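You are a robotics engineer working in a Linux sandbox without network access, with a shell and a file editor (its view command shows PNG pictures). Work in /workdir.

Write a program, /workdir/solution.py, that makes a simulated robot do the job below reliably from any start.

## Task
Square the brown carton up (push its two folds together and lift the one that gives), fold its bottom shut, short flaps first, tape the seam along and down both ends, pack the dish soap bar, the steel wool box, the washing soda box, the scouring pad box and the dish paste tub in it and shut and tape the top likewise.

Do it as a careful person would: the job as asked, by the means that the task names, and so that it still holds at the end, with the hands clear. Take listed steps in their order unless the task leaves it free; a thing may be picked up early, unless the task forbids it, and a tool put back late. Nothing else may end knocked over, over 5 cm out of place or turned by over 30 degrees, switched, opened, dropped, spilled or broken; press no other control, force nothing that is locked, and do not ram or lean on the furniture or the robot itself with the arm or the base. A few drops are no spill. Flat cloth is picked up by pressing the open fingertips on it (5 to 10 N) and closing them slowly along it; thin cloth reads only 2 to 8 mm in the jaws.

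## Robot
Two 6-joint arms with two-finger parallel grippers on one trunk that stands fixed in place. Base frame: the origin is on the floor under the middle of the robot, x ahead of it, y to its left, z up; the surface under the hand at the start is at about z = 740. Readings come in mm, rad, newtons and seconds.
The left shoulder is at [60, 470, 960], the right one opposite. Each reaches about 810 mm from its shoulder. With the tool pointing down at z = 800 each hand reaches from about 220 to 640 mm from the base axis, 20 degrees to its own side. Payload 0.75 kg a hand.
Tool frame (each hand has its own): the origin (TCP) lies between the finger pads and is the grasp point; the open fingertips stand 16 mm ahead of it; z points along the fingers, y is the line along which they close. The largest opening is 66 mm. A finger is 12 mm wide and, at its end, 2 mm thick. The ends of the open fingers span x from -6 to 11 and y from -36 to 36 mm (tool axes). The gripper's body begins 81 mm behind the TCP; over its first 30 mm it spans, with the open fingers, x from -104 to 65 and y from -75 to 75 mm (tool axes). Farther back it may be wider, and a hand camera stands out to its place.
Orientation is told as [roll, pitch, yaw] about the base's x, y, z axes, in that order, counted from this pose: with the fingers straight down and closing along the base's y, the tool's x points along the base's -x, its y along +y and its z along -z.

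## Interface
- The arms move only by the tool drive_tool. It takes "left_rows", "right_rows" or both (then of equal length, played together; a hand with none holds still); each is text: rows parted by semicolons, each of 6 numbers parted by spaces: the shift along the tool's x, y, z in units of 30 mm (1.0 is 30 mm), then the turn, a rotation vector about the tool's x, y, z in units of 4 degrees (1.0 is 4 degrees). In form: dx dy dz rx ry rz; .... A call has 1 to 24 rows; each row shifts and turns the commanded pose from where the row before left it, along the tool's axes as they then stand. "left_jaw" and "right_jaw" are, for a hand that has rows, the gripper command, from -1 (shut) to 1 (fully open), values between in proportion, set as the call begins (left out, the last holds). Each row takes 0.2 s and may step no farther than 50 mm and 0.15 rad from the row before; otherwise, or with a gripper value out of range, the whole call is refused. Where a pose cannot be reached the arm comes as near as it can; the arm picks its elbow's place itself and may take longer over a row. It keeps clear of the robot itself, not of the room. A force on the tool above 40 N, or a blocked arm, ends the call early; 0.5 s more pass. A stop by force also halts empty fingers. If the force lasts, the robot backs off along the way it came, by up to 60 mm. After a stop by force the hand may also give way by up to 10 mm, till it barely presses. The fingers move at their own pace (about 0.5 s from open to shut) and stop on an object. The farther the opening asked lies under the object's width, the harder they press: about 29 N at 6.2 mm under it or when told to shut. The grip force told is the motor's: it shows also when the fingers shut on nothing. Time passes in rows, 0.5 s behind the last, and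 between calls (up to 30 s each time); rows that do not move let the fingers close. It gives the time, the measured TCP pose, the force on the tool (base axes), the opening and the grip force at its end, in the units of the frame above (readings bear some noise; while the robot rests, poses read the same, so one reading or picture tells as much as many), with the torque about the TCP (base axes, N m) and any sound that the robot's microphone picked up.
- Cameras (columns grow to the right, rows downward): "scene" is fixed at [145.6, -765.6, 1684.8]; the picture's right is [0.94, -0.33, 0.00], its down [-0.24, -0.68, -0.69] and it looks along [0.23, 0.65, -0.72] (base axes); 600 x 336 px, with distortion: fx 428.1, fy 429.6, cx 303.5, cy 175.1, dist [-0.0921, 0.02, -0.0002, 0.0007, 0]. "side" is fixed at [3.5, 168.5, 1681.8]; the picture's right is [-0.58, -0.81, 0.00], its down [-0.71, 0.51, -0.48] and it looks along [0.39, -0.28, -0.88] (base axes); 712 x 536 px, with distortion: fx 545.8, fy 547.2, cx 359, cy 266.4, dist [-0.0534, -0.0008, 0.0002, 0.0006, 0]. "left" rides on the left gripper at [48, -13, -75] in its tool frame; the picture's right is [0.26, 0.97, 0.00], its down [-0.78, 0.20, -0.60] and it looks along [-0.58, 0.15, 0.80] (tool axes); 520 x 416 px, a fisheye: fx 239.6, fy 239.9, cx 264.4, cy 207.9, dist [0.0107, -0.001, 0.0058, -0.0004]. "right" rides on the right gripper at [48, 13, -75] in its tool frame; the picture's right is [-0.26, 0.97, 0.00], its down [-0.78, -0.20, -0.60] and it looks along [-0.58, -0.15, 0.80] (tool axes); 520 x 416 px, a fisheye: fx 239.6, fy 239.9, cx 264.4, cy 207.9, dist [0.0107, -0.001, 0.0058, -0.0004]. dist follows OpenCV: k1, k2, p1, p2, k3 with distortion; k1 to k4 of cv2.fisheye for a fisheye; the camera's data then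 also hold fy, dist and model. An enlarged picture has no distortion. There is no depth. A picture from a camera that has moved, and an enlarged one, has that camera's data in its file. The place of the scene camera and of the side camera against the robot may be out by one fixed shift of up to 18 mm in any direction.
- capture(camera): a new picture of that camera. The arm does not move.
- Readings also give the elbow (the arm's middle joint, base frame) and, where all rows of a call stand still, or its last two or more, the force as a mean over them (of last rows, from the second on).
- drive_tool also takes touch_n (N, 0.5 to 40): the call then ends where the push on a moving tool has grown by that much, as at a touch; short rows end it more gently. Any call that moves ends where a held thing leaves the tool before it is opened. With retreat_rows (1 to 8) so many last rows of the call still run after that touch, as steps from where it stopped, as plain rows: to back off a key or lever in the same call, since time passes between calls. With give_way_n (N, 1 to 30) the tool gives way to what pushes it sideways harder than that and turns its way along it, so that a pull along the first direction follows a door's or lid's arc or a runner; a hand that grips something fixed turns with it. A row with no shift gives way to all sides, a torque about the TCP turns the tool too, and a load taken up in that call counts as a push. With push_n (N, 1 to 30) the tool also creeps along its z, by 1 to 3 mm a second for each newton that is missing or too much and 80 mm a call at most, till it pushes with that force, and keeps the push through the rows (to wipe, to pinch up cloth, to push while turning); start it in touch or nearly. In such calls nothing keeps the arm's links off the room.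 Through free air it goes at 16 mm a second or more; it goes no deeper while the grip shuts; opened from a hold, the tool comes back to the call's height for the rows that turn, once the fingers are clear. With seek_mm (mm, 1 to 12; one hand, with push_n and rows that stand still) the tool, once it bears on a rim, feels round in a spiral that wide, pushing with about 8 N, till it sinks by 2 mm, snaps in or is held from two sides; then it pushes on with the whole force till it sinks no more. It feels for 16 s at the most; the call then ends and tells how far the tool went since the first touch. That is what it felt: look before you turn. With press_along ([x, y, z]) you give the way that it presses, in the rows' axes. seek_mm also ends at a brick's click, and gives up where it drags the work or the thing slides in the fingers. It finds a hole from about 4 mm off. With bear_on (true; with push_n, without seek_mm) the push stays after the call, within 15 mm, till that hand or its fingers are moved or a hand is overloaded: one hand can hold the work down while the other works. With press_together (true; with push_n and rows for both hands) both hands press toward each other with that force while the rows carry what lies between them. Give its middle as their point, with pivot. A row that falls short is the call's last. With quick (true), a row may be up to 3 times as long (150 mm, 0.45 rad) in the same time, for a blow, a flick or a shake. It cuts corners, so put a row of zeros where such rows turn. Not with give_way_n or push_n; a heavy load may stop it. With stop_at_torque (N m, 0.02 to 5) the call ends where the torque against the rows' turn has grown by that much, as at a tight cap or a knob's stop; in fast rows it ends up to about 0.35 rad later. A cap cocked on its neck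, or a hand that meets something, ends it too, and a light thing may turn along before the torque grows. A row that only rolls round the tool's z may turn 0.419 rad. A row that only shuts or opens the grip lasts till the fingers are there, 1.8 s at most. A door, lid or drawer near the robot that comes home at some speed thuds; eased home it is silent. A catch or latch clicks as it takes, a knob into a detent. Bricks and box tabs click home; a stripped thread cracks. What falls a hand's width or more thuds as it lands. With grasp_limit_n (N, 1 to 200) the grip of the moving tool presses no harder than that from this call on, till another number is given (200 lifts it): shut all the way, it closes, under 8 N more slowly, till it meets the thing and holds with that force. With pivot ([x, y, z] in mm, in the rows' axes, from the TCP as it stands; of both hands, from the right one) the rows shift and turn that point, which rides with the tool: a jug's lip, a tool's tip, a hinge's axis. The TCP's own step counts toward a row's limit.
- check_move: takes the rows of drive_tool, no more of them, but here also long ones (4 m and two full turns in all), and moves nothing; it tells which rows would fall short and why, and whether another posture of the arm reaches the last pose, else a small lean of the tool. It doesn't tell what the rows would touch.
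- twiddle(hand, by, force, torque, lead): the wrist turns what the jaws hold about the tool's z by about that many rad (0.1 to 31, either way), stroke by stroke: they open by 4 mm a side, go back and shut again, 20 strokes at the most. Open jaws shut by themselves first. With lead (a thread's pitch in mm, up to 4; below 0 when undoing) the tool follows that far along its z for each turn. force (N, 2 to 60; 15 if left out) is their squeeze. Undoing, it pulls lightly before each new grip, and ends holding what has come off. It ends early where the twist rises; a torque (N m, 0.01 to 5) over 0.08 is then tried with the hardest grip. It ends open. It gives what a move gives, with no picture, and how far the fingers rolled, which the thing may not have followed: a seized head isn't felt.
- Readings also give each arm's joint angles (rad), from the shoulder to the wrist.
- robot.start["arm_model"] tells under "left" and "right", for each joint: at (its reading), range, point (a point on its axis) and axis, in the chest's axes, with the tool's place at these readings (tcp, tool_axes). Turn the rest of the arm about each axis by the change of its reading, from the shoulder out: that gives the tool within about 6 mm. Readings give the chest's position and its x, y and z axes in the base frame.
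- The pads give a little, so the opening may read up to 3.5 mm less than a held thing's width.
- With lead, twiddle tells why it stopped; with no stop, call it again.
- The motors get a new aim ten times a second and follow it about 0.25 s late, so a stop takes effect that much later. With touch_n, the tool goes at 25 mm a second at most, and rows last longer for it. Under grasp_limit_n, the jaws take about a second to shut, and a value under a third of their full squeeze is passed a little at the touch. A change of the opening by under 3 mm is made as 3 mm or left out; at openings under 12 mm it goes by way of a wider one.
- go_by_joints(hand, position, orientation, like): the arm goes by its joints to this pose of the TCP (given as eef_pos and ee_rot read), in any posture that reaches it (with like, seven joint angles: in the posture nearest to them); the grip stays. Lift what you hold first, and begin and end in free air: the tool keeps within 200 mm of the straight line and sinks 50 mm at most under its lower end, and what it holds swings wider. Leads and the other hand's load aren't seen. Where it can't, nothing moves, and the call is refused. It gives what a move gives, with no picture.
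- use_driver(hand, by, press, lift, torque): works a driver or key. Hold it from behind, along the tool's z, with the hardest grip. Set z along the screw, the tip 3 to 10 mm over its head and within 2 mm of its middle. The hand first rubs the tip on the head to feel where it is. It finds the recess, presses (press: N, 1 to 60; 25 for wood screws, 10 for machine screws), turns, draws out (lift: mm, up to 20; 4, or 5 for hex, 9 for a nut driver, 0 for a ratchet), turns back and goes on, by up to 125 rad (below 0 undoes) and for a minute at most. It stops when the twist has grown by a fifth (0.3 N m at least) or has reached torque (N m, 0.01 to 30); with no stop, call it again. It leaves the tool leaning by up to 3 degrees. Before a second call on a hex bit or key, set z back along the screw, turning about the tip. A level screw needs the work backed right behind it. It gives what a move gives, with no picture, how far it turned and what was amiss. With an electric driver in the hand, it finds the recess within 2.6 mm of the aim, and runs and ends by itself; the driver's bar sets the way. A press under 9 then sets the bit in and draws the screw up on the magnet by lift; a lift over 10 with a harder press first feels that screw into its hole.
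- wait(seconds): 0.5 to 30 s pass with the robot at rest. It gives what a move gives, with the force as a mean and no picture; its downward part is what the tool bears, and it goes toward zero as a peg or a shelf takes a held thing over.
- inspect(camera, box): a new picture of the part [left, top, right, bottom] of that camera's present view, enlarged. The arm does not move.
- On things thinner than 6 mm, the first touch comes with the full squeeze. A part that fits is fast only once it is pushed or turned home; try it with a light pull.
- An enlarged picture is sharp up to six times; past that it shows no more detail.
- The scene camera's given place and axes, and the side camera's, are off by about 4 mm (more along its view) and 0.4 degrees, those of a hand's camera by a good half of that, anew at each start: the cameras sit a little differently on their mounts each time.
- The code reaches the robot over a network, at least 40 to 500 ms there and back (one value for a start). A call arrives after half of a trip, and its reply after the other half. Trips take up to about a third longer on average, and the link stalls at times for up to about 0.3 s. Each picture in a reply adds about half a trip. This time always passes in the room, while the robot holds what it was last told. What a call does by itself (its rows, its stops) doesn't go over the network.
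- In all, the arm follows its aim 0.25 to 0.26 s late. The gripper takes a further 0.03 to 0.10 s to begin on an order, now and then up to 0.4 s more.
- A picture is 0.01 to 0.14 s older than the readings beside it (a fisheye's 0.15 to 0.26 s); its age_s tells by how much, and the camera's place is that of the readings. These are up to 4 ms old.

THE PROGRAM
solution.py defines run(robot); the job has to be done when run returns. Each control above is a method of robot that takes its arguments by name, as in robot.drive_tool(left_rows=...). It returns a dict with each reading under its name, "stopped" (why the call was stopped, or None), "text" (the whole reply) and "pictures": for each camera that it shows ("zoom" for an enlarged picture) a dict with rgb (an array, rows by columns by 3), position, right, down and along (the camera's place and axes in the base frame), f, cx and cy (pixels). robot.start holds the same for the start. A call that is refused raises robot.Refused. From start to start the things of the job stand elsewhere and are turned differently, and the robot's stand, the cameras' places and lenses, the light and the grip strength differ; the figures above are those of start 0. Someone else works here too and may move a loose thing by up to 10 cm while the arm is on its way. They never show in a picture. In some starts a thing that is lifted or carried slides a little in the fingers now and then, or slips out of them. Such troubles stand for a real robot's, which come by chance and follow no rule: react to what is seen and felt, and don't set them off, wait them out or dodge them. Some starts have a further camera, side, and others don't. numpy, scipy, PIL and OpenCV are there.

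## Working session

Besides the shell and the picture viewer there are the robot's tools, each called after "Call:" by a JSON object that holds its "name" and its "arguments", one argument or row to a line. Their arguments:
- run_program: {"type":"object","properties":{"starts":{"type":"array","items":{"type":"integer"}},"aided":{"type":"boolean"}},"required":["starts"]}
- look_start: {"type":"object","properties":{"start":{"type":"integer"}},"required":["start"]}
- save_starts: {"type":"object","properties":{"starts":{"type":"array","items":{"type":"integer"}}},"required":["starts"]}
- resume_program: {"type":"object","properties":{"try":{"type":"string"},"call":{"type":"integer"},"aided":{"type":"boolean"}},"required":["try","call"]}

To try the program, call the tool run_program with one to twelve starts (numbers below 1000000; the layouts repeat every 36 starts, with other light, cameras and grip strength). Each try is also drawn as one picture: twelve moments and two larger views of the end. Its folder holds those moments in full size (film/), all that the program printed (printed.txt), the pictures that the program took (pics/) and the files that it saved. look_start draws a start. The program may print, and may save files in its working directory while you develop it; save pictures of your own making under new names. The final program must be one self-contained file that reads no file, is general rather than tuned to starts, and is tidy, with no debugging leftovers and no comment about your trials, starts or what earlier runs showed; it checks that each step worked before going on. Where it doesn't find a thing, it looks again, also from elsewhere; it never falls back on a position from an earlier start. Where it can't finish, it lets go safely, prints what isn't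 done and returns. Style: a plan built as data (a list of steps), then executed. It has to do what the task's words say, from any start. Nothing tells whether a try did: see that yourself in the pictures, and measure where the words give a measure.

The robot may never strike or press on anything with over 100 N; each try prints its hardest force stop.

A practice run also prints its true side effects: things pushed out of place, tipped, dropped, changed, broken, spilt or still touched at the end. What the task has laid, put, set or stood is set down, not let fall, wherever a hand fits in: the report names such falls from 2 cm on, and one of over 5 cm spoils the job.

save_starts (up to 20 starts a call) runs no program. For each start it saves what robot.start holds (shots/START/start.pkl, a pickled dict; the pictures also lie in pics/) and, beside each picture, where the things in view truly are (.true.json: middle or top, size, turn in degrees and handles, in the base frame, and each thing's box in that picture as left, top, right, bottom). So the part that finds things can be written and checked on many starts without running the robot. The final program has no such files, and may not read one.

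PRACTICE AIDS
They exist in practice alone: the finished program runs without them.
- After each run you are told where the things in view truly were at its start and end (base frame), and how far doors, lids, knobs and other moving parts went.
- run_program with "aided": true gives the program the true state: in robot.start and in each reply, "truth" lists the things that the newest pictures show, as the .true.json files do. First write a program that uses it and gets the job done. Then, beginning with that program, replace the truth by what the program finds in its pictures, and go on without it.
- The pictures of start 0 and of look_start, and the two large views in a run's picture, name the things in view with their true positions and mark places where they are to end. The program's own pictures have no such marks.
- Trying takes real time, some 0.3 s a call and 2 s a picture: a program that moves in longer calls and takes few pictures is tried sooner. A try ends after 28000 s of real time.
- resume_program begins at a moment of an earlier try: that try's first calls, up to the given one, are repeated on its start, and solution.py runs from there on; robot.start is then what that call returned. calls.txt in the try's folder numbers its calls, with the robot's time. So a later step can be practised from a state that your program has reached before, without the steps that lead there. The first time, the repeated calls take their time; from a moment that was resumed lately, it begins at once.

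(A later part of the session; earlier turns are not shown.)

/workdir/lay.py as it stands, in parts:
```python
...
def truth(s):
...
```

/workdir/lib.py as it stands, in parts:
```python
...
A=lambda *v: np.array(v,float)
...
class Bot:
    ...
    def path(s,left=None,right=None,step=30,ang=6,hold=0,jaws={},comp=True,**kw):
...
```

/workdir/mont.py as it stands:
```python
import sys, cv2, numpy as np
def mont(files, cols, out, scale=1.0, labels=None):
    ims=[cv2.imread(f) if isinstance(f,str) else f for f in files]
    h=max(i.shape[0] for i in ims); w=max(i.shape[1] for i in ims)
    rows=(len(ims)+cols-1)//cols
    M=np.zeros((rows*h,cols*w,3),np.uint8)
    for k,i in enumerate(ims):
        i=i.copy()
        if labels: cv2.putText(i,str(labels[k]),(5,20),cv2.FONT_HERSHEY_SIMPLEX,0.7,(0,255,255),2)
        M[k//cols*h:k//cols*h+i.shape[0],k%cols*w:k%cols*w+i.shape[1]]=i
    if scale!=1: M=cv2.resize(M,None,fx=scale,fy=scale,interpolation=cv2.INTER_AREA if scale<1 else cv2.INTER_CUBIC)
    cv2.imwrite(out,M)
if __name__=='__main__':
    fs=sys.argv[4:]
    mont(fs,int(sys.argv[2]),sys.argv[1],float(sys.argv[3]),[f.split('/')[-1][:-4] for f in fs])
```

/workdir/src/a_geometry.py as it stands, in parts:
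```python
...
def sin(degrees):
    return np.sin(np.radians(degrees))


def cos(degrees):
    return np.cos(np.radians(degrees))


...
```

View /workdir/v/m.png

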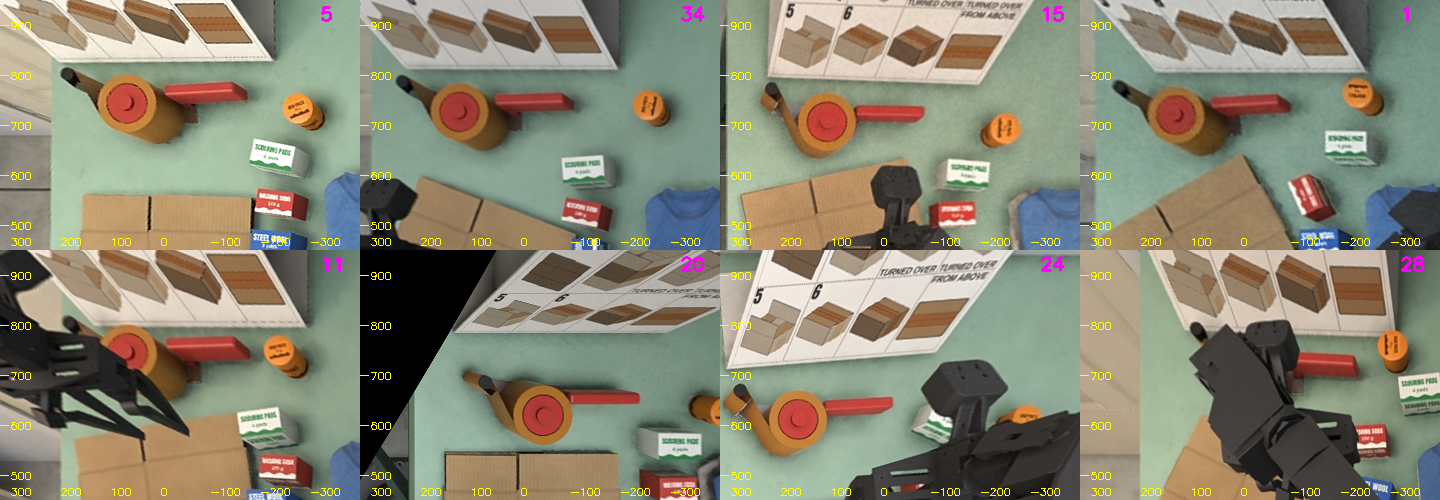

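```bash
cd /workdir && cat ra.py x.py dev.py lay.py; echo ------; cat runs/041_start20/solution.py; echo ------; cat runs/045_start20/solution.py
```

```text
import pickle
exec(open('/workdir/src/a_geometry.py').read()); exec(open('/workdir/src/b_arms.py').read())
np.set_printoptions(precision=2,suppress=True,linewidth=170)
st=pickle.load(open('/workdir/shots/20/start.pkl','rb')); AR={h:Arm(h,st) for h in HANDS}
def scan(h,poses,n=6,br=0):
    a=AR[h]; Q=[];S=[]; q=a.solutions(*poses[0])[br]
    for (p0,R0),(p1,R1) in zip(poses,poses[1:]):
        v=rot_log(R0.T@R1)
        for f in np.linspace(0,1,n):
            p,R=p0+(p1-p0)*f,R0@rot_exp(v*f); q=a.inverse(p,R,q); Q.append(q); S.append(a.stretch(p,R))
    Q=np.array(Q); jump=np.abs(np.diff(Q,axis=0)).max()
    return f'{max(S):.0f}/{abs(Q[:,4]).min():.2f}/{min(a.room(q) for q in Q):+.2f}'+('J' if jump>1 else ' '),Q
def gun(P,d,lean,al,u):
    U=cos(lean)*Z+sin(lean)*d; V=sin(lean)*Z-cos(lean)*d; W=np.cross(V,U); R=tool_frame(-cos(al)*U-sin(al)*W,V)
    return P+u*U+35.5*V-14*R[:,2],R
import lib
def where():
    r=rig.call('inspect',camera='side',box=[150,260,470,500]); c=r['pictures']['zoom']; cv2.imwrite(f'{rig.n:03d}_g.png',c['rgb'][:,:,::-1]); v=lib.topview(c,795,500,850,-200,200,1.).astype(float); m=((v[...,0]>1.9*v[...,1])&(v[...,0]>1.9*v[...,2])&(v[...,0]>60)).astype(np.uint8)
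    d=cv2.distanceTransform(cv2.morphologyEx(m,cv2.MORPH_CLOSE,np.ones((7,7))),cv2.DIST_L2,5); i,j=np.unravel_index(d.argmax(),d.shape); print('  hub',850-i,200-j,round(d.max()),'handle x at y=-120:',850-np.nonzero(m[100:300,320])[0].mean()-100 if m[100:300,320].any() else None)
def edge(az,dip,sg=1): return pointing(az,dip)@about_z(sg*np.pi/2)
where()
for h,P,az,mv in(('right',vec(677,-165,789),27,vec(-30,0,0)),('left',vec(635,30,798),-38,vec(-25,0,0)),):
    R=edge(az,46)
    rig.go(h,way(P+120*Z-60*heading(az),R),way(P+25*Z,R),jaw=0); rig.settle(h); rig.go(h,way(P+3*Z,R),way(P-2*Z,R,-7*Z),step=6,hold=1); t0=rig.tip(h); print(t0,rig.force(h)); where()
    rig.go(h,way(P-2*Z+mv,R,-7*Z+4*unit(mv)),step=4,hold=1); print(rig.tip(h)-t0,rig.force(h)); where()
    rig.go(h,way(P+mv+20*Z,R),way(P+mv+120*Z-60*heading(az),R),step=15); where(); job.park(h)
from lib import *
Z=A(0,0,1)
def az(a): return A(cs(a),sn(a),0)
def tipat(P,R,n):
    return (A(*P)-R@A(3,0,16)-n*6*abs(R[:,0]@n),R)
def tp(b,h): p,R=b.pose(h); return p+R@A(3,0,16)
def see(b,C=(420,0,850),size=560,tag='',hs=('left','right')):
    b.zoomat('side',A(*C),size); print(f'#{b.n}',tag,*[f'{h[0]}{tp(b,h)} F{b.F(h)}' for h in hs],end=''); b.angles()
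def resume(robot,f):
    b=Bot(robot,CAL20); b.load(f); b.last=robot.start if 'left_eef_pos' in robot.start else b.last; return b
def boxpose(b):
    T={t['name'].replace('brown carton ',''):t for t in b.truth}
    for t in b.truth:
        if t['name']=='brown carton inside': return A(*t['top'][:2],0),t['yaw']
    f=T['brown carton']; return f
def T_(psi,phi): return frame(az(psi)*cs(phi)-Z*sn(phi),az(psi+90))
def gunpose(P,d,lean,al,u):
    U=cs(lean)*Z+sn(lean)*d; V=sn(lean)*Z-cs(lean)*d; W=np.cross(V,U)
    return P+u*U+35.5*V,frame(-cs(al)*U-sn(al)*W,V)
def guninfo(b):
    g=[t for t in b.truth if t['name']=='red tape gun']
    if not g: print('no gun'); return
    p,R=b.pose('right'); d=R.T@(A(*g[0]['centre'])-p); al=np.degrees(np.arctan2(-d[0],d[2])); u=142+np.hypot(d[0],d[2])
    print(f'   gun al {al:.1f} u {u:.0f} dv {d[1]-16:.1f} tilt {g[0]["tilt"]} w {b.w("right")} g {b.last["right_grasp_force"]}'); return al,u
def gunworld(b):
    g=[t for t in b.truth if t['name']=='red tape gun']
    if not g: print('no gun'); return
    g=g[0]; c=A(*g['centre']); e=unit(A(*g['handles'][0])-c); p,R=b.pose('right')
    # W from tilt: perpendicular to e, nearest to the jaws' idea of it
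    W0=unit(np.cross(e,R[:,1])); best=None
    for a in np.arange(-20,20,.25):
        W=rv(e*np.radians(a))@W0; V1=np.cross(W,e); U=e*cs(9.66)+V1*sn(9.66)
        err=(abs(np.degrees(np.arccos(abs(W[2])))-min(g['tilt'],180-g['tilt'])))**2*0+a*a
        if best is None or err<best[0]: best=(err,U,W)
    _,U,W=best; V=np.cross(W,U); return c-142*U-51.5*V,np.c_[U,V,W]
def gunfix(b):
    r=gunworld(b)
    if r is None: return
    p,R=b.pose('right'); ro=R.T@(r[0]-p); G=R.T@r[1]; U=G[:,0]
    print(f'   gun al {np.degrees(np.arctan2(U[0],-U[2])):.1f} pry {np.degrees(np.arcsin(U[1])):.1f} roller {ro} world roller {r[0]} w {b.w("right")}')
    return ro,G
def gunat(gm,P,d,lean,roll=0):
    U=cs(lean)*Z+sn(lean)*d; V=sn(lean)*Z-cs(lean)*d; R=rv(d*np.radians(roll))@np.c_[U,V,np.cross(U,V)]@gm[1].T
    return P-R@gm[0],R
import sys,json,glob,pickle
from lib import *
def truth(s):
    T={}
    for f in glob.glob(f'shots/{s}/**/*.true.json',recursive=True):
        d=json.load(open(f)); d=d if isinstance(d,list) else d.get('things',d)
        for t in d: T[t['name']]=t
    if 'brown carton' not in T:
        k=T['brown carton back wall']; d=A(*k['pivot'][:2])-A(*k['centre'][:2]); d=unit(d)
        ax=A(*k['axis'][:2]); d=unit(A(-ax[1],ax[0]))*np.sign(A(-ax[1],ax[0])@d)
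        T['brown carton']={'centre':list(A(*k['centre'][:2])-140*d)+[742],'yaw':np.degrees(np.arctan2(d[1],d[0]))}
    return T
if __name__=='__main__':
    ims=[]
    for s in map(int,sys.argv[1:]):
        st=pickle.load(open(f'shots/{s}/start.pkl','rb')); P=st['pictures']; c=P.get('side',P['scene']); T=truth(s)
        res=2.4; x1=900; y1=400
        im=topview(c,740,130,x1,-450,y1,res)[:,:,::-1].copy()
        px=lambda p:(int((y1-p[1])/res),int((x1-p[0])/res))
        def rect(c,yaw,a0,a1,b0,b1,col):
            R=Rz(yaw)[:2,:2]; cv2.polylines(im,[np.array([px(A(*c[:2])+R@A(a,b)) for a,b in((a0,b0),(a1,b0),(a1,b1),(a0,b1))])],True,col,1)
        t=T['brown carton']; rect(t['centre'],t['yaw'],-100,240,-121,121,(255,255,0))
        for n,t in T.items():
            if any(k in n for k in('soap','wool','soda','pad','tub','gun')): rect(t['centre'],t['yaw'],-t['size'][0]/2,t['size'][0]/2,-t['size'][1]/2,t['size'][1]/2,(0,0,255))
        cv2.line(im,px((130,0)),px((900,0)),(255,255,255),1); cv2.line(im,px((400,400)),px((400,-450)),(255,255,255),1)
        cv2.putText(im,str(s),(4,18),0,0.7,(0,255,255),2); ims.append(im)
    cv2.imwrite('v/m.png',np.vstack([np.hstack(ims[i:i+4]) for i in range(0,len(ims),4)]))
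------
import sys; sys.path.insert(0,'/workdir')
from dev import *
def run(robot):
    b=resume(robot,'/workdir/runs/035_start20/state_141.pkl'); V=(400,0,900)
    c=A(400,1,912); d=az(150); n=np.cross(Z,d); RL=T_(-110,35)
    L=lambda s,t,z,f=0:(*tipat(c-s*d-t*n+(z+2)*Z,RL,-Z),-f*Z)
    R1=b.aim['left'][1]
    b.path(left=[tipat(c-31*n+6*Z,R1,-Z)],step=8)
    b.path(left=[L(30,20,6)],step=8); see(b,V,450)
    b.path(left=[L(42,-10,5),L(42,-10,0,14)],step=8,hold=1); see(b,V,450)
    RR=b.aim['right'][1]
    b.path(right=[tipat(c+31*n+14*Z,RR,-Z),(A(330,-120,1010),RR)],step=15); see(b,V,450)
    print([t for t in b.truth if 'inside' in t['name']])
    b.path(right=[(A(400,-250,1020),T_(60,50)),(A(620,-220,900),T_(60,45)),(A(677,-135,815),T_(60,45))],jaws={'right':66})
    b.go('right',[677,-135,779],step=10); R=T_(65,48)
    b.go('right',[590,-125,779],R,step=10); b.go('right',[612,-125,779],R,step=10); b.go('right',[620,-108,768],R,step=10); b.settle('right')
    b.jaw('right',0)
    def sg(): b.zoomat('side',b.pose('right')[0]-A(0,0,120),450); guninfo(b)
    G=A(0,0,4)
    b.path(right=[([615,-125,880],T_(62,48),G),([590,-170,1020],T_(50,45),G),([520,-240,1070],T_(45,38),G)],step=10,ang=3,hold=3); sg()
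    b.jaw('right',0,grasp_limit_n=14); b.rel('right',[0,0,0],hold=5)
    b.jaw('right',0,grasp_limit_n=200); sg(); b.report(); b.angles()
    b.dump()
------
import sys; sys.path.insert(0,'/workdir')
from dev import *
def run(robot):
    b=resume(robot,'/workdir/runs/041_start20/state_162.pkl'); V=(400,0,900)
    c=A(400,0,912); d=az(-31); n=np.cross(Z,d); b.zoomat('side',b.pose('right')[0]-A(0,0,120),450); gm=gunfix(b)
    def G(s,z,lean,fs=0,fz=0):
        P=c+s*d+z*Z; p,R=gunat(gm,P,d,lean); f=fs*d+fz*Z; com=P+(R@gm[1])@A(125,50,0)
        return p,R,A(0,0,6)+f,(np.cross(P-p,f)+np.cross(com-p,5*Z))/1000
    def look(tag='',cam='scene'):
        p,R=b.pose('right'); b.zoomat(cam,p+R@gm[0]+60*Z,400); g=gunfix(b)
        if g: e=p+R@g[0]-c; print(f'#{b.n}',tag,'s,t,z',A(e@d,e@n,e[2]),'Fr',b.F('right'),'Mw',round(b.M('right')@n,2),'dp',b.pose('right')[0]-b.aim['right'][0])
    p,R=b.aim['right']
    b.path(right=[(p+A(-20,20,110),R,A(0,0,5)),G(-60,60,5),G(-145,40,5),G(-140,-55,5)],step=15,ang=3,hold=2)
    b.path(right=[G(-120,-55,5),G(-108,-55,5,6)],step=5,hold=2); look('touch')
    b.path(right=[G(-108,0,5,6,2),G(-108,14,5,4,2)],step=5,hold=1); look('corner')
    b.path(right=[G(-100,18,6,3,0),G(-85,16,8,2,-3)],step=4,hold=1); look('on')
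    b.path(right=[G(-70,14,10,2,-7),G(-30,14,10,2,-7)],step=5,hold=1); look('half')
    RL=T_(-110,35); L=lambda s,t,z,f=0:(*tipat(c+s*d+t*n+(z+2)*Z,RL,-Z),-f*Z)
    b.path(left=[L(42,-10,6),L(30,45,6),L(30,48,0,18)],step=10,hold=1); look('left moved'); b.angles()
    b.path(right=[G(30,14,30,2,-7),G(85,14,50,2,-7)],step=6,ang=3,hold=1); look('far','side'); b.angles()
    b.dump()
    b.path(right=[G(103,12,58,0,-5),G(112,6,62,-2,-4),G(112,-4,65,-5,-2)],step=4,ang=3,hold=1); look('corner2','side')
    b.path(right=[G(108,-15,65,-6,-2),G(108,-55,65,-6,-2)],step=5,hold=1); look('down','side'); b.angles()
    b.dump()
    b.path(right=[G(112,-55,50,-4)],step=5,ang=3,hold=1); look('50','side')
    b.path(right=[G(120,-55,35,-3)],step=5,ang=3,hold=1); look('35','side')
    b.path(right=[G(150,-55,25)],step=5,ang=3,hold=1); look('off','side')
    b.path(right=[G(170,30,10)],step=15,ang=3)
    b.path(left=[L(30,48,20),L(0,170,100)],step=15)
    b.zoomat('side',c,300); b.zoomat('scene',c,300); b.angles(); b.dump()
```

```bash
cd /workdir && cat lib.py | head -120; python3 -c "
from lay import *
import json
T=truth(20)
print(type(T))
for k,v in (T.items() if isinstance(T,dict) else enumerate(T)): print(k,v)
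" 2>&1 | tail -30 | cut -c1-260
```

```text
import numpy as np, cv2, pickle, os
from scipy.spatial.transform import Rotation as Rot
np.set_printoptions(precision=1, suppress=True, linewidth=170)
R0=np.diag([-1.,1.,-1.])
A=lambda *v: np.array(v,float)
def unit(v): v=np.asarray(v,float); return v/np.linalg.norm(v)
def rv(v): return Rot.from_rotvec(v).as_matrix()
def logR(R): return Rot.from_matrix(R).as_rotvec()
def Rz(d): return rv([0,0,np.radians(d)])
def Ry(d): return rv([0,np.radians(d),0])
def Rx(d): return rv([np.radians(d),0,0])
def rpy(r): return Rot.from_euler('xyz',r).as_matrix()@R0
def torpy(R): return Rot.from_matrix(R@R0).as_euler('xyz')
def frame(z,y):
    z=unit(z); y=np.asarray(y,float); y=unit(y-z*(y@z)); return np.c_[np.cross(y,z),y,z]
def framex(z,x):
    z=unit(z); x=np.asarray(x,float); x=unit(x-z*(x@z)); return np.c_[x,np.cross(z,x),z]
class Kin:
    def __init__(s,start,h):
        m=start['arm_model'][h]; k=[0,1,3,4,5,6]
        s.at=np.array(m['at'])[k]; s.rng=np.array(m['range'])[k]
        s.pt=np.array(m['point'])[k]+A(0,0,960); s.ax=np.array([unit(a) for a in np.array(m['axis'])[k]])
        s.p=np.array(m['tcp'])+A(0,0,960); u,_,vt=np.linalg.svd(np.array(m['tool_axes']).T); s.R=u@vt
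    def fk(s,q,jac=False):
        R=np.eye(3); t=np.zeros(3); P=[];X=[]
        for i in range(6):
            P.append(R@s.pt[i]+t); X.append(R@s.ax[i])
            Q=cv2.Rodrigues(s.ax[i]*(q[i]-s.at[i]))[0]
            t=R@(s.pt[i]-Q@s.pt[i])+t; R=R@Q
        p=R@s.p+t; R=R@s.R
        if not jac: return p,R
        P=np.array(P);X=np.array(X)
        return p,R,np.r_[np.cross(X,p-P).T,X.T],P
    def ik(s,p,R,q0,n=40):
        q=np.array(q0,float); W=A(1,1,1,200,200,200)
        for _ in range(n):
            pp,RR,J,_=s.fk(q,True)
            e=np.r_[p-pp,cv2.Rodrigues(R@RR.T)[0].ravel()]*W
            if np.abs(e).max()<0.05: break
            J=J*W[:,None]
            d=np.linalg.solve(J.T@J+100*np.eye(6),J.T@e)
            d*=min(1,0.3/np.abs(d).max())
            q=np.clip(q+d,s.rng[:,0],s.rng[:,1])
        return q,np.linalg.norm(e)
LAG=A(2.5,8.,7.,1.,4.,2.)/1000
KP=A(150,200,350,55,150,20)
CAL20={'left':np.radians([.9,.5,-.5,-2.2,-.3,3.4]),'right':np.radians([.3,.1,0,-.5,-.3,.2])}
class Bot:
    def __init__(s,robot,cal=None):
        s.r=robot; s.last=robot.start; s.n=0; s.truth=None
        if 'arm_model' not in robot.start: return
        H=('left','right')
        s.kin={h:Kin(robot.start,h) for h in H}; s.cams=dict(robot.start['pictures'])
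        s.dq=cal or {h:np.zeros(6) for h in H}
        s.cmd={h:s.read(h) for h in H}; s.qa={h:s.q(h) for h in H}; s.aim={h:s.pose(h) for h in H}
        s.dirn={h:np.zeros(6) for h in H}; s.trim={h:np.zeros(6) for h in H}
    def read(s,h): return np.array(s.last[h+'_eef_pos']),rpy(s.last[h+'_ee_rot'])
    def q(s,h):
        q=np.array(s.last[h+'_joint angles'])[[0,1,3,4,5,6]]
        return s.kin[h].ik(*s.read(h),q,2)[0]+s.dq[h]
    def pose(s,h): return s.kin[h].fk(s.q(h))
    def F(s,h): return np.array(s.last[h+'_force'])
    def M(s,h): return np.array(s.last[h+'_moment'])
    def w(s,h): return s.last[h+'_grip_width']
    def call(s,name,**k):
        r=getattr(s.r,name)(**k); s.n+=1
        if 'left_eef_pos' in r: s.last=r
        ex=[l for l in r['text'].split('\n') if not l.startswith(('t:','left_','right_','chest','left joints','right joints','truth','stops so far')) and 'of its own' not in l and l!='taken' and l.strip()]
        if ex: print(f'  [{s.n}]',' | '.join(ex).replace('the force on the tool changed by as much as was asked','touch').split('; the commanded' if not getattr(s,'verbose',0) else '@@')[0][:600])
        return r
    def report(s,tag='',hs=('left','right')):
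        for h in hs:
            p,R=s.pose(h); c,C=s.aim[h]
            print(f"#{s.n} {tag} {h[0]} p{p} dp{p-c} dr{np.degrees(logR(R@C.T))} F{s.F(h)} w{s.w(h)} g{s.last[h+'_grasp_force']}")
    def command(s,h,q,dirn,Wr=np.zeros(6)):
        _,_,J,P=s.kin[h].fk(q,True); ff=J.T@(Wr*A(1e-3,1e-3,1e-3,1,1,1))/KP; load=np.hypot(*(P[4]-P[1])[:2])/62
        lag=LAG+A(0,1.3e-3*load,0,0,0,0); sag=A(0,1.8e-3*load-4.9e-3,0,0,0,0)
        return s.kin[h].fk(q-s.dq[h]+lag*dirn-sag+s.trim[h]+ff)
    def path(s,left=None,right=None,step=30,ang=6,hold=0,jaws={},comp=True,**kw):
        W={h:w for h,w in(('left',left),('right',right)) if w}
        cur={h:s.aim[h] for h in W}; seq={h:[] for h in W}
        if not hasattr(s,'wr'): s.wr={h:np.zeros(6) for h in('left','right')}
        wq={h:[] for h in W}; cw=dict(s.wr)
        for i in range(max(len(w) for w in W.values())):
            tg={h:W[h][min(i,len(W[h])-1)] for h in W}
            tw={h:np.r_[tuple(t[2:])+(np.zeros(6),)][:6] for h,t in tg.items()}
            tg={h:(np.array(t[0],float),cur[h][1] if t[1] is None else t[1]) for h,t in tg.items()}
            n=1
            for h in W:
                n=max(n,int(np.ceil(np.linalg.norm(tg[h][0]-cur[h][0])/step-1e-6)),int(np.ceil(np.degrees(np.linalg.norm(logR(cur[h][1].T@tg[h][1])))/ang-1e-6)))
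            for h in W: n=max(n,int(np.linalg.norm((tw[h]-cw[h])[:3])/4))
            for h in W:
                wq[h]+=[cw[h]+(tw[h]-cw[h])*k/n for k in range(1,n+1)]; cw[h]=tw[h]
                (p0,Ra),(p1,Rb)=cur[h],tg[h]; v=logR(Ra.T@Rb)
                seq[h]+=[(p0+(p1-p0)*k/n,Ra@rv(v*k/n)) for k in range(1,n+1)]
                cur[h]=tg[h]
        for h in W: seq[h]+=[seq[h][-1]]*hold; wq[h]+=[wq[h][-1]]*hold
        s.wr=cw
        S={}
        for h in W:
            q=s.qa[h]; d=s.dirn[h]; m=9; worst=0; dq=0; S[h]=[]; far=0
            for (p1,R1),Wr in zip(seq[h],wq[h]):
                q1,e=s.kin[h].ik(p1,R1,q); dq=max(dq,np.abs(q1-q).max()); m=min(m,abs(q1[4])); worst=max(worst,e); far=max(far,np.linalg.norm(p1-200*R1[:,2]-s.kin[h].pt[1]))
                if comp: d=np.clip(d+(q1-q)/0.005,-1,1)
                q=q1; S[h].append(((p1,R1),q,d,s.command(h,q,d,Wr)))
            if m<0.15 or worst>1 or dq>0.5 or far>585: print(f'far {far:.0f}',f'IKWARN #{s.n+1} {h} minq5 {m:.2f} err {worst:.0f} dq {dq:.2f} q',np.round(q,2).tolist())
        return s.play(S,jaws,**kw)
    def play(s,S,jaws={},**kw):
        N=len(next(iter(S.values()))); nc=-(-N//24); sz=-(-N//nc)
        for a in range(0,N,sz):
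            k=dict(kw); c0=dict(s.cmd)
            for h in S:
                p,R=s.cmd[h]; rows=[]
                for _,_,_,(p1,R1) in S[h][a:a+sz]:
                    d=R.T@(p1-p); w=logR(R.T@R1); d*=min(1,49/(np.linalg.norm(d)+1e-9)); w*=min(1,0.148/(np.linalg.norm(w)+1e-9))
                    rows.append(' '.join(f'{x:.5f}' for x in np.r_[d/30,np.degrees(w)/4])); p,R=p+R@d,R@rv(w)
                k[h+'_rows']=';'.join(rows); s.cmd[h]=(p,R)
                if h in jaws: k[h+'_jaw']=float(np.clip(jaws[h]/33-1,-1,1))
            r=s.call('drive_tool',**k)
            if r['stopped'] or 'out of reach' in r['text']:
<class 'dict'>
brown carton {'name': 'brown carton', 'centre': [441.0, 70.0, 742.0], 'size': [200.0, 101.0, 4.0], 'yaw': -90.0, 'tilt': 0, 'foot_top_z': [740.0, 743.0]}
dish soap bar {'name': 'dish soap bar', 'centre': [344.0, -255.0, 755.0], 'size': [80.0, 50.0, 30.0], 'yaw': -88.0, 'tilt': 0, 'foot_top_z': [740.0, 770.0], 'box': [15, -18, 71, 51]}
brown carton inside {'name': 'brown carton inside', 'top': [396.0, 70.0, 813.0], 'size': [188.0, 128.0], 'yaw': -90.0}
steel wool box {'name': 'steel wool box', 'centre': [425.0, -255.0, 760.0], 'size': [75.0, 50.0, 40.0], 'yaw': -92.0, 'tilt': 0, 'foot_top_z': [740.0, 780.0], 'box': [-2, 29, 64, 109]}
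washing soda box {'name': 'washing soda box', 'centre': [506.0, -255.0, 758.0], 'size': [70.0, 45.0, 36.0], 'yaw': -89.0, 'tilt': 0, 'foot_top_z': [740.0, 776.0], 'box': [-1, 90, 56, 151]}
scouring pad box {'name': 'scouring pad box', 'centre': [587.0, -255.0, 759.0], 'size': [80.0, 50.0, 38.0], 'yaw': -91.0, 'tilt': 0, 'foot_top_z': [740.0, 778.0], 'box': [11, 143, 30, 158]}
dish paste tub {'name': 'dish paste tub', 'centre': [650.0, -343.0, 759.0], 'size': [57.0, 57.0, 38.0], 'yaw': -104.0, 'tilt': 0, 'foot_top_z': [740.0, 778.0]}
brown carton left wall {'name': 'brown carton left wall', 'centre': [441.0, 100.0, 748.0], 'moves': 'turns', 'axis': [-1.0, 0.0, 0.0], 'pivot': [441.0, 30.0, 749.0], 'now': 2.0, 'shut_open': [90.0, 0.0], 'box': [181, 63, 310, 160]}
brown carton left bottom flap {'name': 'brown carton left bottom flap', 'centre': [359.0, 100.0, 748.0], 'handles': [[331.0, 78.0, 749.0]], 'moves': 'turns', 'axis': [0.0, -1.0, 0.03], 'pivot': [394.0, 100.0, 748.0], 'now': 0.0, 'shut_open': [90.0, 0.0], 'box'
folded blue t-shirt {'name': 'folded blue t-shirt', 'centre': [461.0, -424.0, 770.0], 'size': [180.0, 199.0, 20.0], 'yaw': -89.0, 'tilt': 0, 'foot_top_z': [760.0, 781.0], 'box': [-8, 113, 2, 138]}
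brown carton front bottom flap {'name': 'brown carton front bottom flap', 'centre': [355.0, 70.0, 742.0], 'handles': [[327.0, 102.0, 742.0]], 'moves': 'turns', 'axis': [0.0, 1.0, 0.0], 'pivot': [390.0, 70.0, 742.0], 'now': 0.0, 'shut_open': [90.0, 0.0], 'box':
folded cream t-shirt {'name': 'folded cream t-shirt', 'centre': [467.0, -419.0, 750.0], 'size': [180.0, 199.0, 20.0], 'yaw': -91.0, 'tilt': 0, 'foot_top_z': [737.0, 762.0], 'box': [-9, 83, 19, 144]}
brown carton left top flap {'name': 'brown carton left top flap', 'centre': [523.0, 100.0, 748.0], 'handles': [[551.0, 100.0, 748.0]], 'moves': 'turns', 'axis': [0.0, 1.0, -0.03], 'pivot': [488.0, 100.0, 748.0], 'now': 0.0, 'shut_open': [90.0, 0.0], 'box': [18
brown carton front top flap {'name': 'brown carton front top flap', 'centre': [527.0, 70.0, 742.0], 'handles': [[555.0, 70.0, 742.0]], 'moves': 'turns', 'axis': [0.0, -1.0, 0.0], 'pivot': [492.0, 70.0, 742.0], 'now': 0.0, 'shut_open': [90.0, 0.0]}
brown carton back wall {'name': 'brown carton back wall', 'centre': [441.0, -70.0, 751.0], 'moves': 'turns', 'axis': [-1.0, 0.0, 0.0], 'pivot': [441.0, -170.0, 749.0], 'now': 178.0, 'shut_open': [90.0, 0.0], 'box': [38, 11, 205, 157]}
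brown carton back bottom flap {'name': 'brown carton back bottom flap', 'centre': [355.0, -70.0, 751.0], 'handles': [[327.0, -102.0, 751.0]], 'moves': 'turns', 'axis': [0.0, -1.0, 0.0], 'pivot': [390.0, -70.0, 751.0], 'now': 0.0, 'shut_open': [90.0, 0.0], 'box
```

```bash
cd /workdir && cat > /tmp/g.py <<'E'
import sys; sys.path.insert(0,'/workdir')
from lay import *
names=set()
for s in range(36):
    T=truth(s); names|=set(T)
    g=T.get('red tape gun')
    lf=[t for n,t in T.items() if 'leaf' in n or 'card' in n or 'sheet' in n]
    if not g: print(s,'no gun',[ (t['name'],t.get('centre')) for t in lf]); continue
    c=A(*g['centre'][:2]); th=np.radians(g['yaw']%180); h=A(np.cos(th),np.sin(th)); r=A(h[1],-h[0])
    P=lambda u,v:c+(142-u)*h+(51.5-v)*r
    end,hub,rol=P(290,35.5),P(107.6,61),P(0,0)
    print(s,'c',c,g['yaw'],'R-end %.0f L-hub %.0f'%(np.linalg.norm(end-A(60,-470)),np.linalg.norm(hub-A(60,470))),'roller',rol,[(t['centre'],t['size'],t['yaw'],t.get('tilt')) for t in lf])
print(names)
E
python3 /tmp/g.py; ls runs/059*/ runs/059*/pics | head -40
```

```text
0 no gun []
1 no gun []
2 no gun []
3 no gun []
4 no gun []
5 no gun []
6 no gun []
7 no gun []
8 no gun []
9 no gun []
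10 no gun []
11 no gun []
12 no gun []
13 no gun []
14 no gun []
15 c [680. 109.] 89.0 R-end 766 L-hub 693 roller [734.  250.1] []
16 no gun []
17 no gun []
18 no gun []
19 no gun []
20 no gun []
21 no gun []
22 no gun []
23 c [608.   7.] 86.0 R-end 644 L-hub 690 roller [669.3 145.1] []
24 c [600. 167.] 94.0 R-end 749 L-hub 593 roller [641.5 312.2] []
25 no gun []
26 no gun []
27 no gun []
28 no gun []
29 no gun []
30 no gun []
31 no gun []
32 no gun []
33 no gun []
34 no gun []
35 no gun []
{'brown carton right bottom flap', 'red tape gun', 'brown carton inside', 'steel wool box', 'brown carton left wall', 'brown carton front top flap', 'brown carton back top flap', 'brown carton', 'dish paste tub', 'brown carton left bottom flap', 'purple t-shirt', 'dish soap bar', 'folded cream t-shirt', 'brown carton back wall', 'folded blue t-shirt', 'brown carton right top flap', 'brown carton right wall', 'brown carton back bottom flap', 'scouring pad box', 'washing soda box', 'brown carton front bottom flap', 'brown carton left top flap'}
runs/059_start20/:
003_g.png
009_g.png
011_g.png
013_g.png
018_g.png
020_g.png
022_g.png
calls.txt
film
film.png
pics
printed.txt
solution.py

runs/059_start20/pics:
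002_zoom.json
002_zoom.png
003_zoom.json
003_zoom.png
010_zoom.json
010_zoom.png
013_zoom.json
013_zoom.png
015_zoom.json
015_zoom.png
022_zoom.json
022_zoom.png
024_zoom.json
024_zoom.png
027_zoom.json
027_zoom.png
```

```bash
cd /workdir && python3 mont.py v/m.png 3 0.7 runs/059_start20/003_g.png runs/059_start20/013_g.png runs/059_start20/022_g.png; ls runs/041_start20/ runs/012_start20/pics runs/011_start20/pics 2>/dev/null | head -60; sed -n 120,216p lib.py | grep -n "def " 
```

```text
runs/011_start20/pics:
000_left.json
000_left.png
000_right.json
000_right.png
000_scene.json
000_scene.png
000_side.json
000_side.png
006_zoom.json
006_zoom.png
009_zoom.json
009_zoom.png
016_zoom.json
016_zoom.png
017_right.json
017_right.png
019_zoom.json
019_zoom.png
021_zoom.json
021_zoom.png
022_right.json
022_right.png
025_side.json
025_side.png
026_right.json
026_right.png

runs/012_start20/pics:
020_zoom.json
020_zoom.png
024_zoom.json
024_zoom.png
027_zoom.json
027_zoom.png
031_zoom.json
031_zoom.png
033_right.json
033_right.png
034_scene.json
034_scene.png

runs/041_start20/:
144_zside.pkl
144_zside.png
146_zside.pkl
146_zside.png
148_zside.pkl
148_zside.png
158_zside.pkl
158_zside.png
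162_zside.pkl
162_zside.png
calls.txt
film
film.png
pics
printed.txt
solution.py
state_162.pkl
16:    def settle(s,*hs,tol=1.5,n=3):
26:    def go(s,h,p,R=None,jaw=None,F=None,**kw):
28:    def rel(s,h,d,**kw): return s.go(h,s.aim[h][0]+np.array(d,float),**kw)
29:    def jaw(s,h,w,**kw): return s.go(h,s.aim[h][0],jaw=w,hold=2,**kw)
30:    def joints(s,h,p,R,like=None):
34:    def pic(s,cam,name=None):
36:    def zoom(s,cam,box,name=None):
38:    def zoomat(s,cam,P,size,name=None):
44:    def save(s,p,name):
47:    def dump(s):
49:    def load(s,f):
51:    def T(s,name):
54:    def angles(s):
57:def project(c,P):
69:def rays(c,uv):
83:def onplane(c,uv,z):
85:def topview(c,z,x0=200,x1=950,y0=-450,y1=400,res=1.5):
89:def loadpic(f):
92:def tip(P,R,y=0):
96:def TT(b,cam='side'):
```

View /workdir/v/m.png

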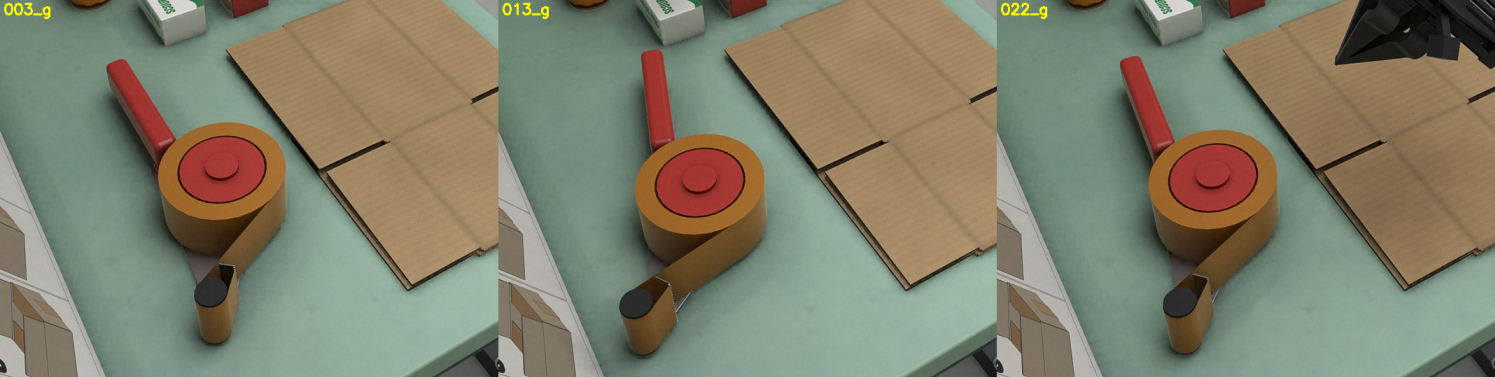

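```bash
cd /workdir && python3 mont.py v/m2.png 3 0.9 runs/011_start20/pics/017_right.png runs/011_start20/pics/022_right.png runs/011_start20/pics/026_right.png runs/012_start20/pics/024_zoom.png runs/012_start20/pics/031_zoom.png runs/012_start20/pics/033_right.png; sed -n 176,216p lib.py
```

```text
def project(c,P):
    X=(np.asarray(P,float)-c['position'])@np.c_[c['right'],c['down'],c['along']]
    d=c.get('dist'); fy=c.get('fy',c['f'])
    if c.get('model')=='fisheye':
        r=np.hypot(X[...,0],X[...,1])+1e-9; t=np.arctan2(r,X[...,2]); t2=t*t
        k=t*(1+t2*(d[0]+t2*(d[1]+t2*(d[2]+t2*d[3]))))/r; x,y=X[...,0]*k,X[...,1]*k
    else:
        x,y=X[...,0]/X[...,2],X[...,1]/X[...,2]
        if d is not None:
            r2=x*x+y*y; k=1+r2*(d[0]+r2*(d[1]+r2*d[4]))
            x,y=x*k+2*d[2]*x*y+d[3]*(r2+2*x*x),y*k+d[2]*(r2+2*y*y)+2*d[3]*x*y
    return np.stack([c['f']*x+c['cx'],fy*y+c['cy']],-1)
def rays(c,uv):
    uv=np.asarray(uv,float); x=(uv[...,0]-c['cx'])/c['f']; y=(uv[...,1]-c['cy'])/c.get('fy',c['f']); d=c.get('dist')
    if c.get('model')=='fisheye':
        r=np.hypot(x,y)+1e-9; t=r.copy()
        for _ in range(8): t2=t*t; t=r/(1+t2*(d[0]+t2*(d[1]+t2*(d[2]+t2*d[3]))))
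        X=np.stack([x/r*np.sin(t),y/r*np.sin(t),np.cos(t)],-1)
    else:
        if d is not None:
            x0,y0=x,y
            for _ in range(8):
                r2=x*x+y*y; k=1+r2*(d[0]+r2*(d[1]+r2*d[4]))
                x,y=(x0-2*d[2]*x*y-d[3]*(r2+2*x*x))/k,(y0-d[2]*(r2+2*y*y)-2*d[3]*x*y)/k
        X=np.stack([x,y,np.ones_like(x)],-1); X=X/np.linalg.norm(X,axis=-1,keepdims=True)
    return X@np.c_[c['right'],c['down'],c['along']].T
def onplane(c,uv,z):
    d=rays(c,uv); return c['position']+d*((z-c['position'][2])/d[...,2])[...,None]
def topview(c,z,x0=200,x1=950,y0=-450,y1=400,res=1.5):
    xs=np.arange(x1,x0,-res); ys=np.arange(y1,y0,-res); Y,X=np.meshgrid(ys,xs)
    uv=project(c,np.stack([X,Y,np.full_like(X,z)],-1)).astype(np.float32)
    return cv2.remap(c['rgb'],uv[...,0],uv[...,1],cv2.INTER_CUBIC)
def loadpic(f):
    f=f.rsplit('.',1)[0]; c,last=pickle.load(open(f+'.pkl','rb')); c['rgb']=cv2.imread(f+'.png')[:,:,::-1].copy(); c['last']=last; return c

def tip(P,R,y=0):
    return (np.asarray(P,float)-R@A(3,y,16),R)

sn=lambda a:np.sin(np.radians(a)); cs=lambda a:np.cos(np.radians(a))
def TT(b,cam='side'):
    r=b.call('capture',camera=cam); b.truth=r.get('truth'); return {t['name'].replace('brown carton ',''):t for t in b.truth}
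```

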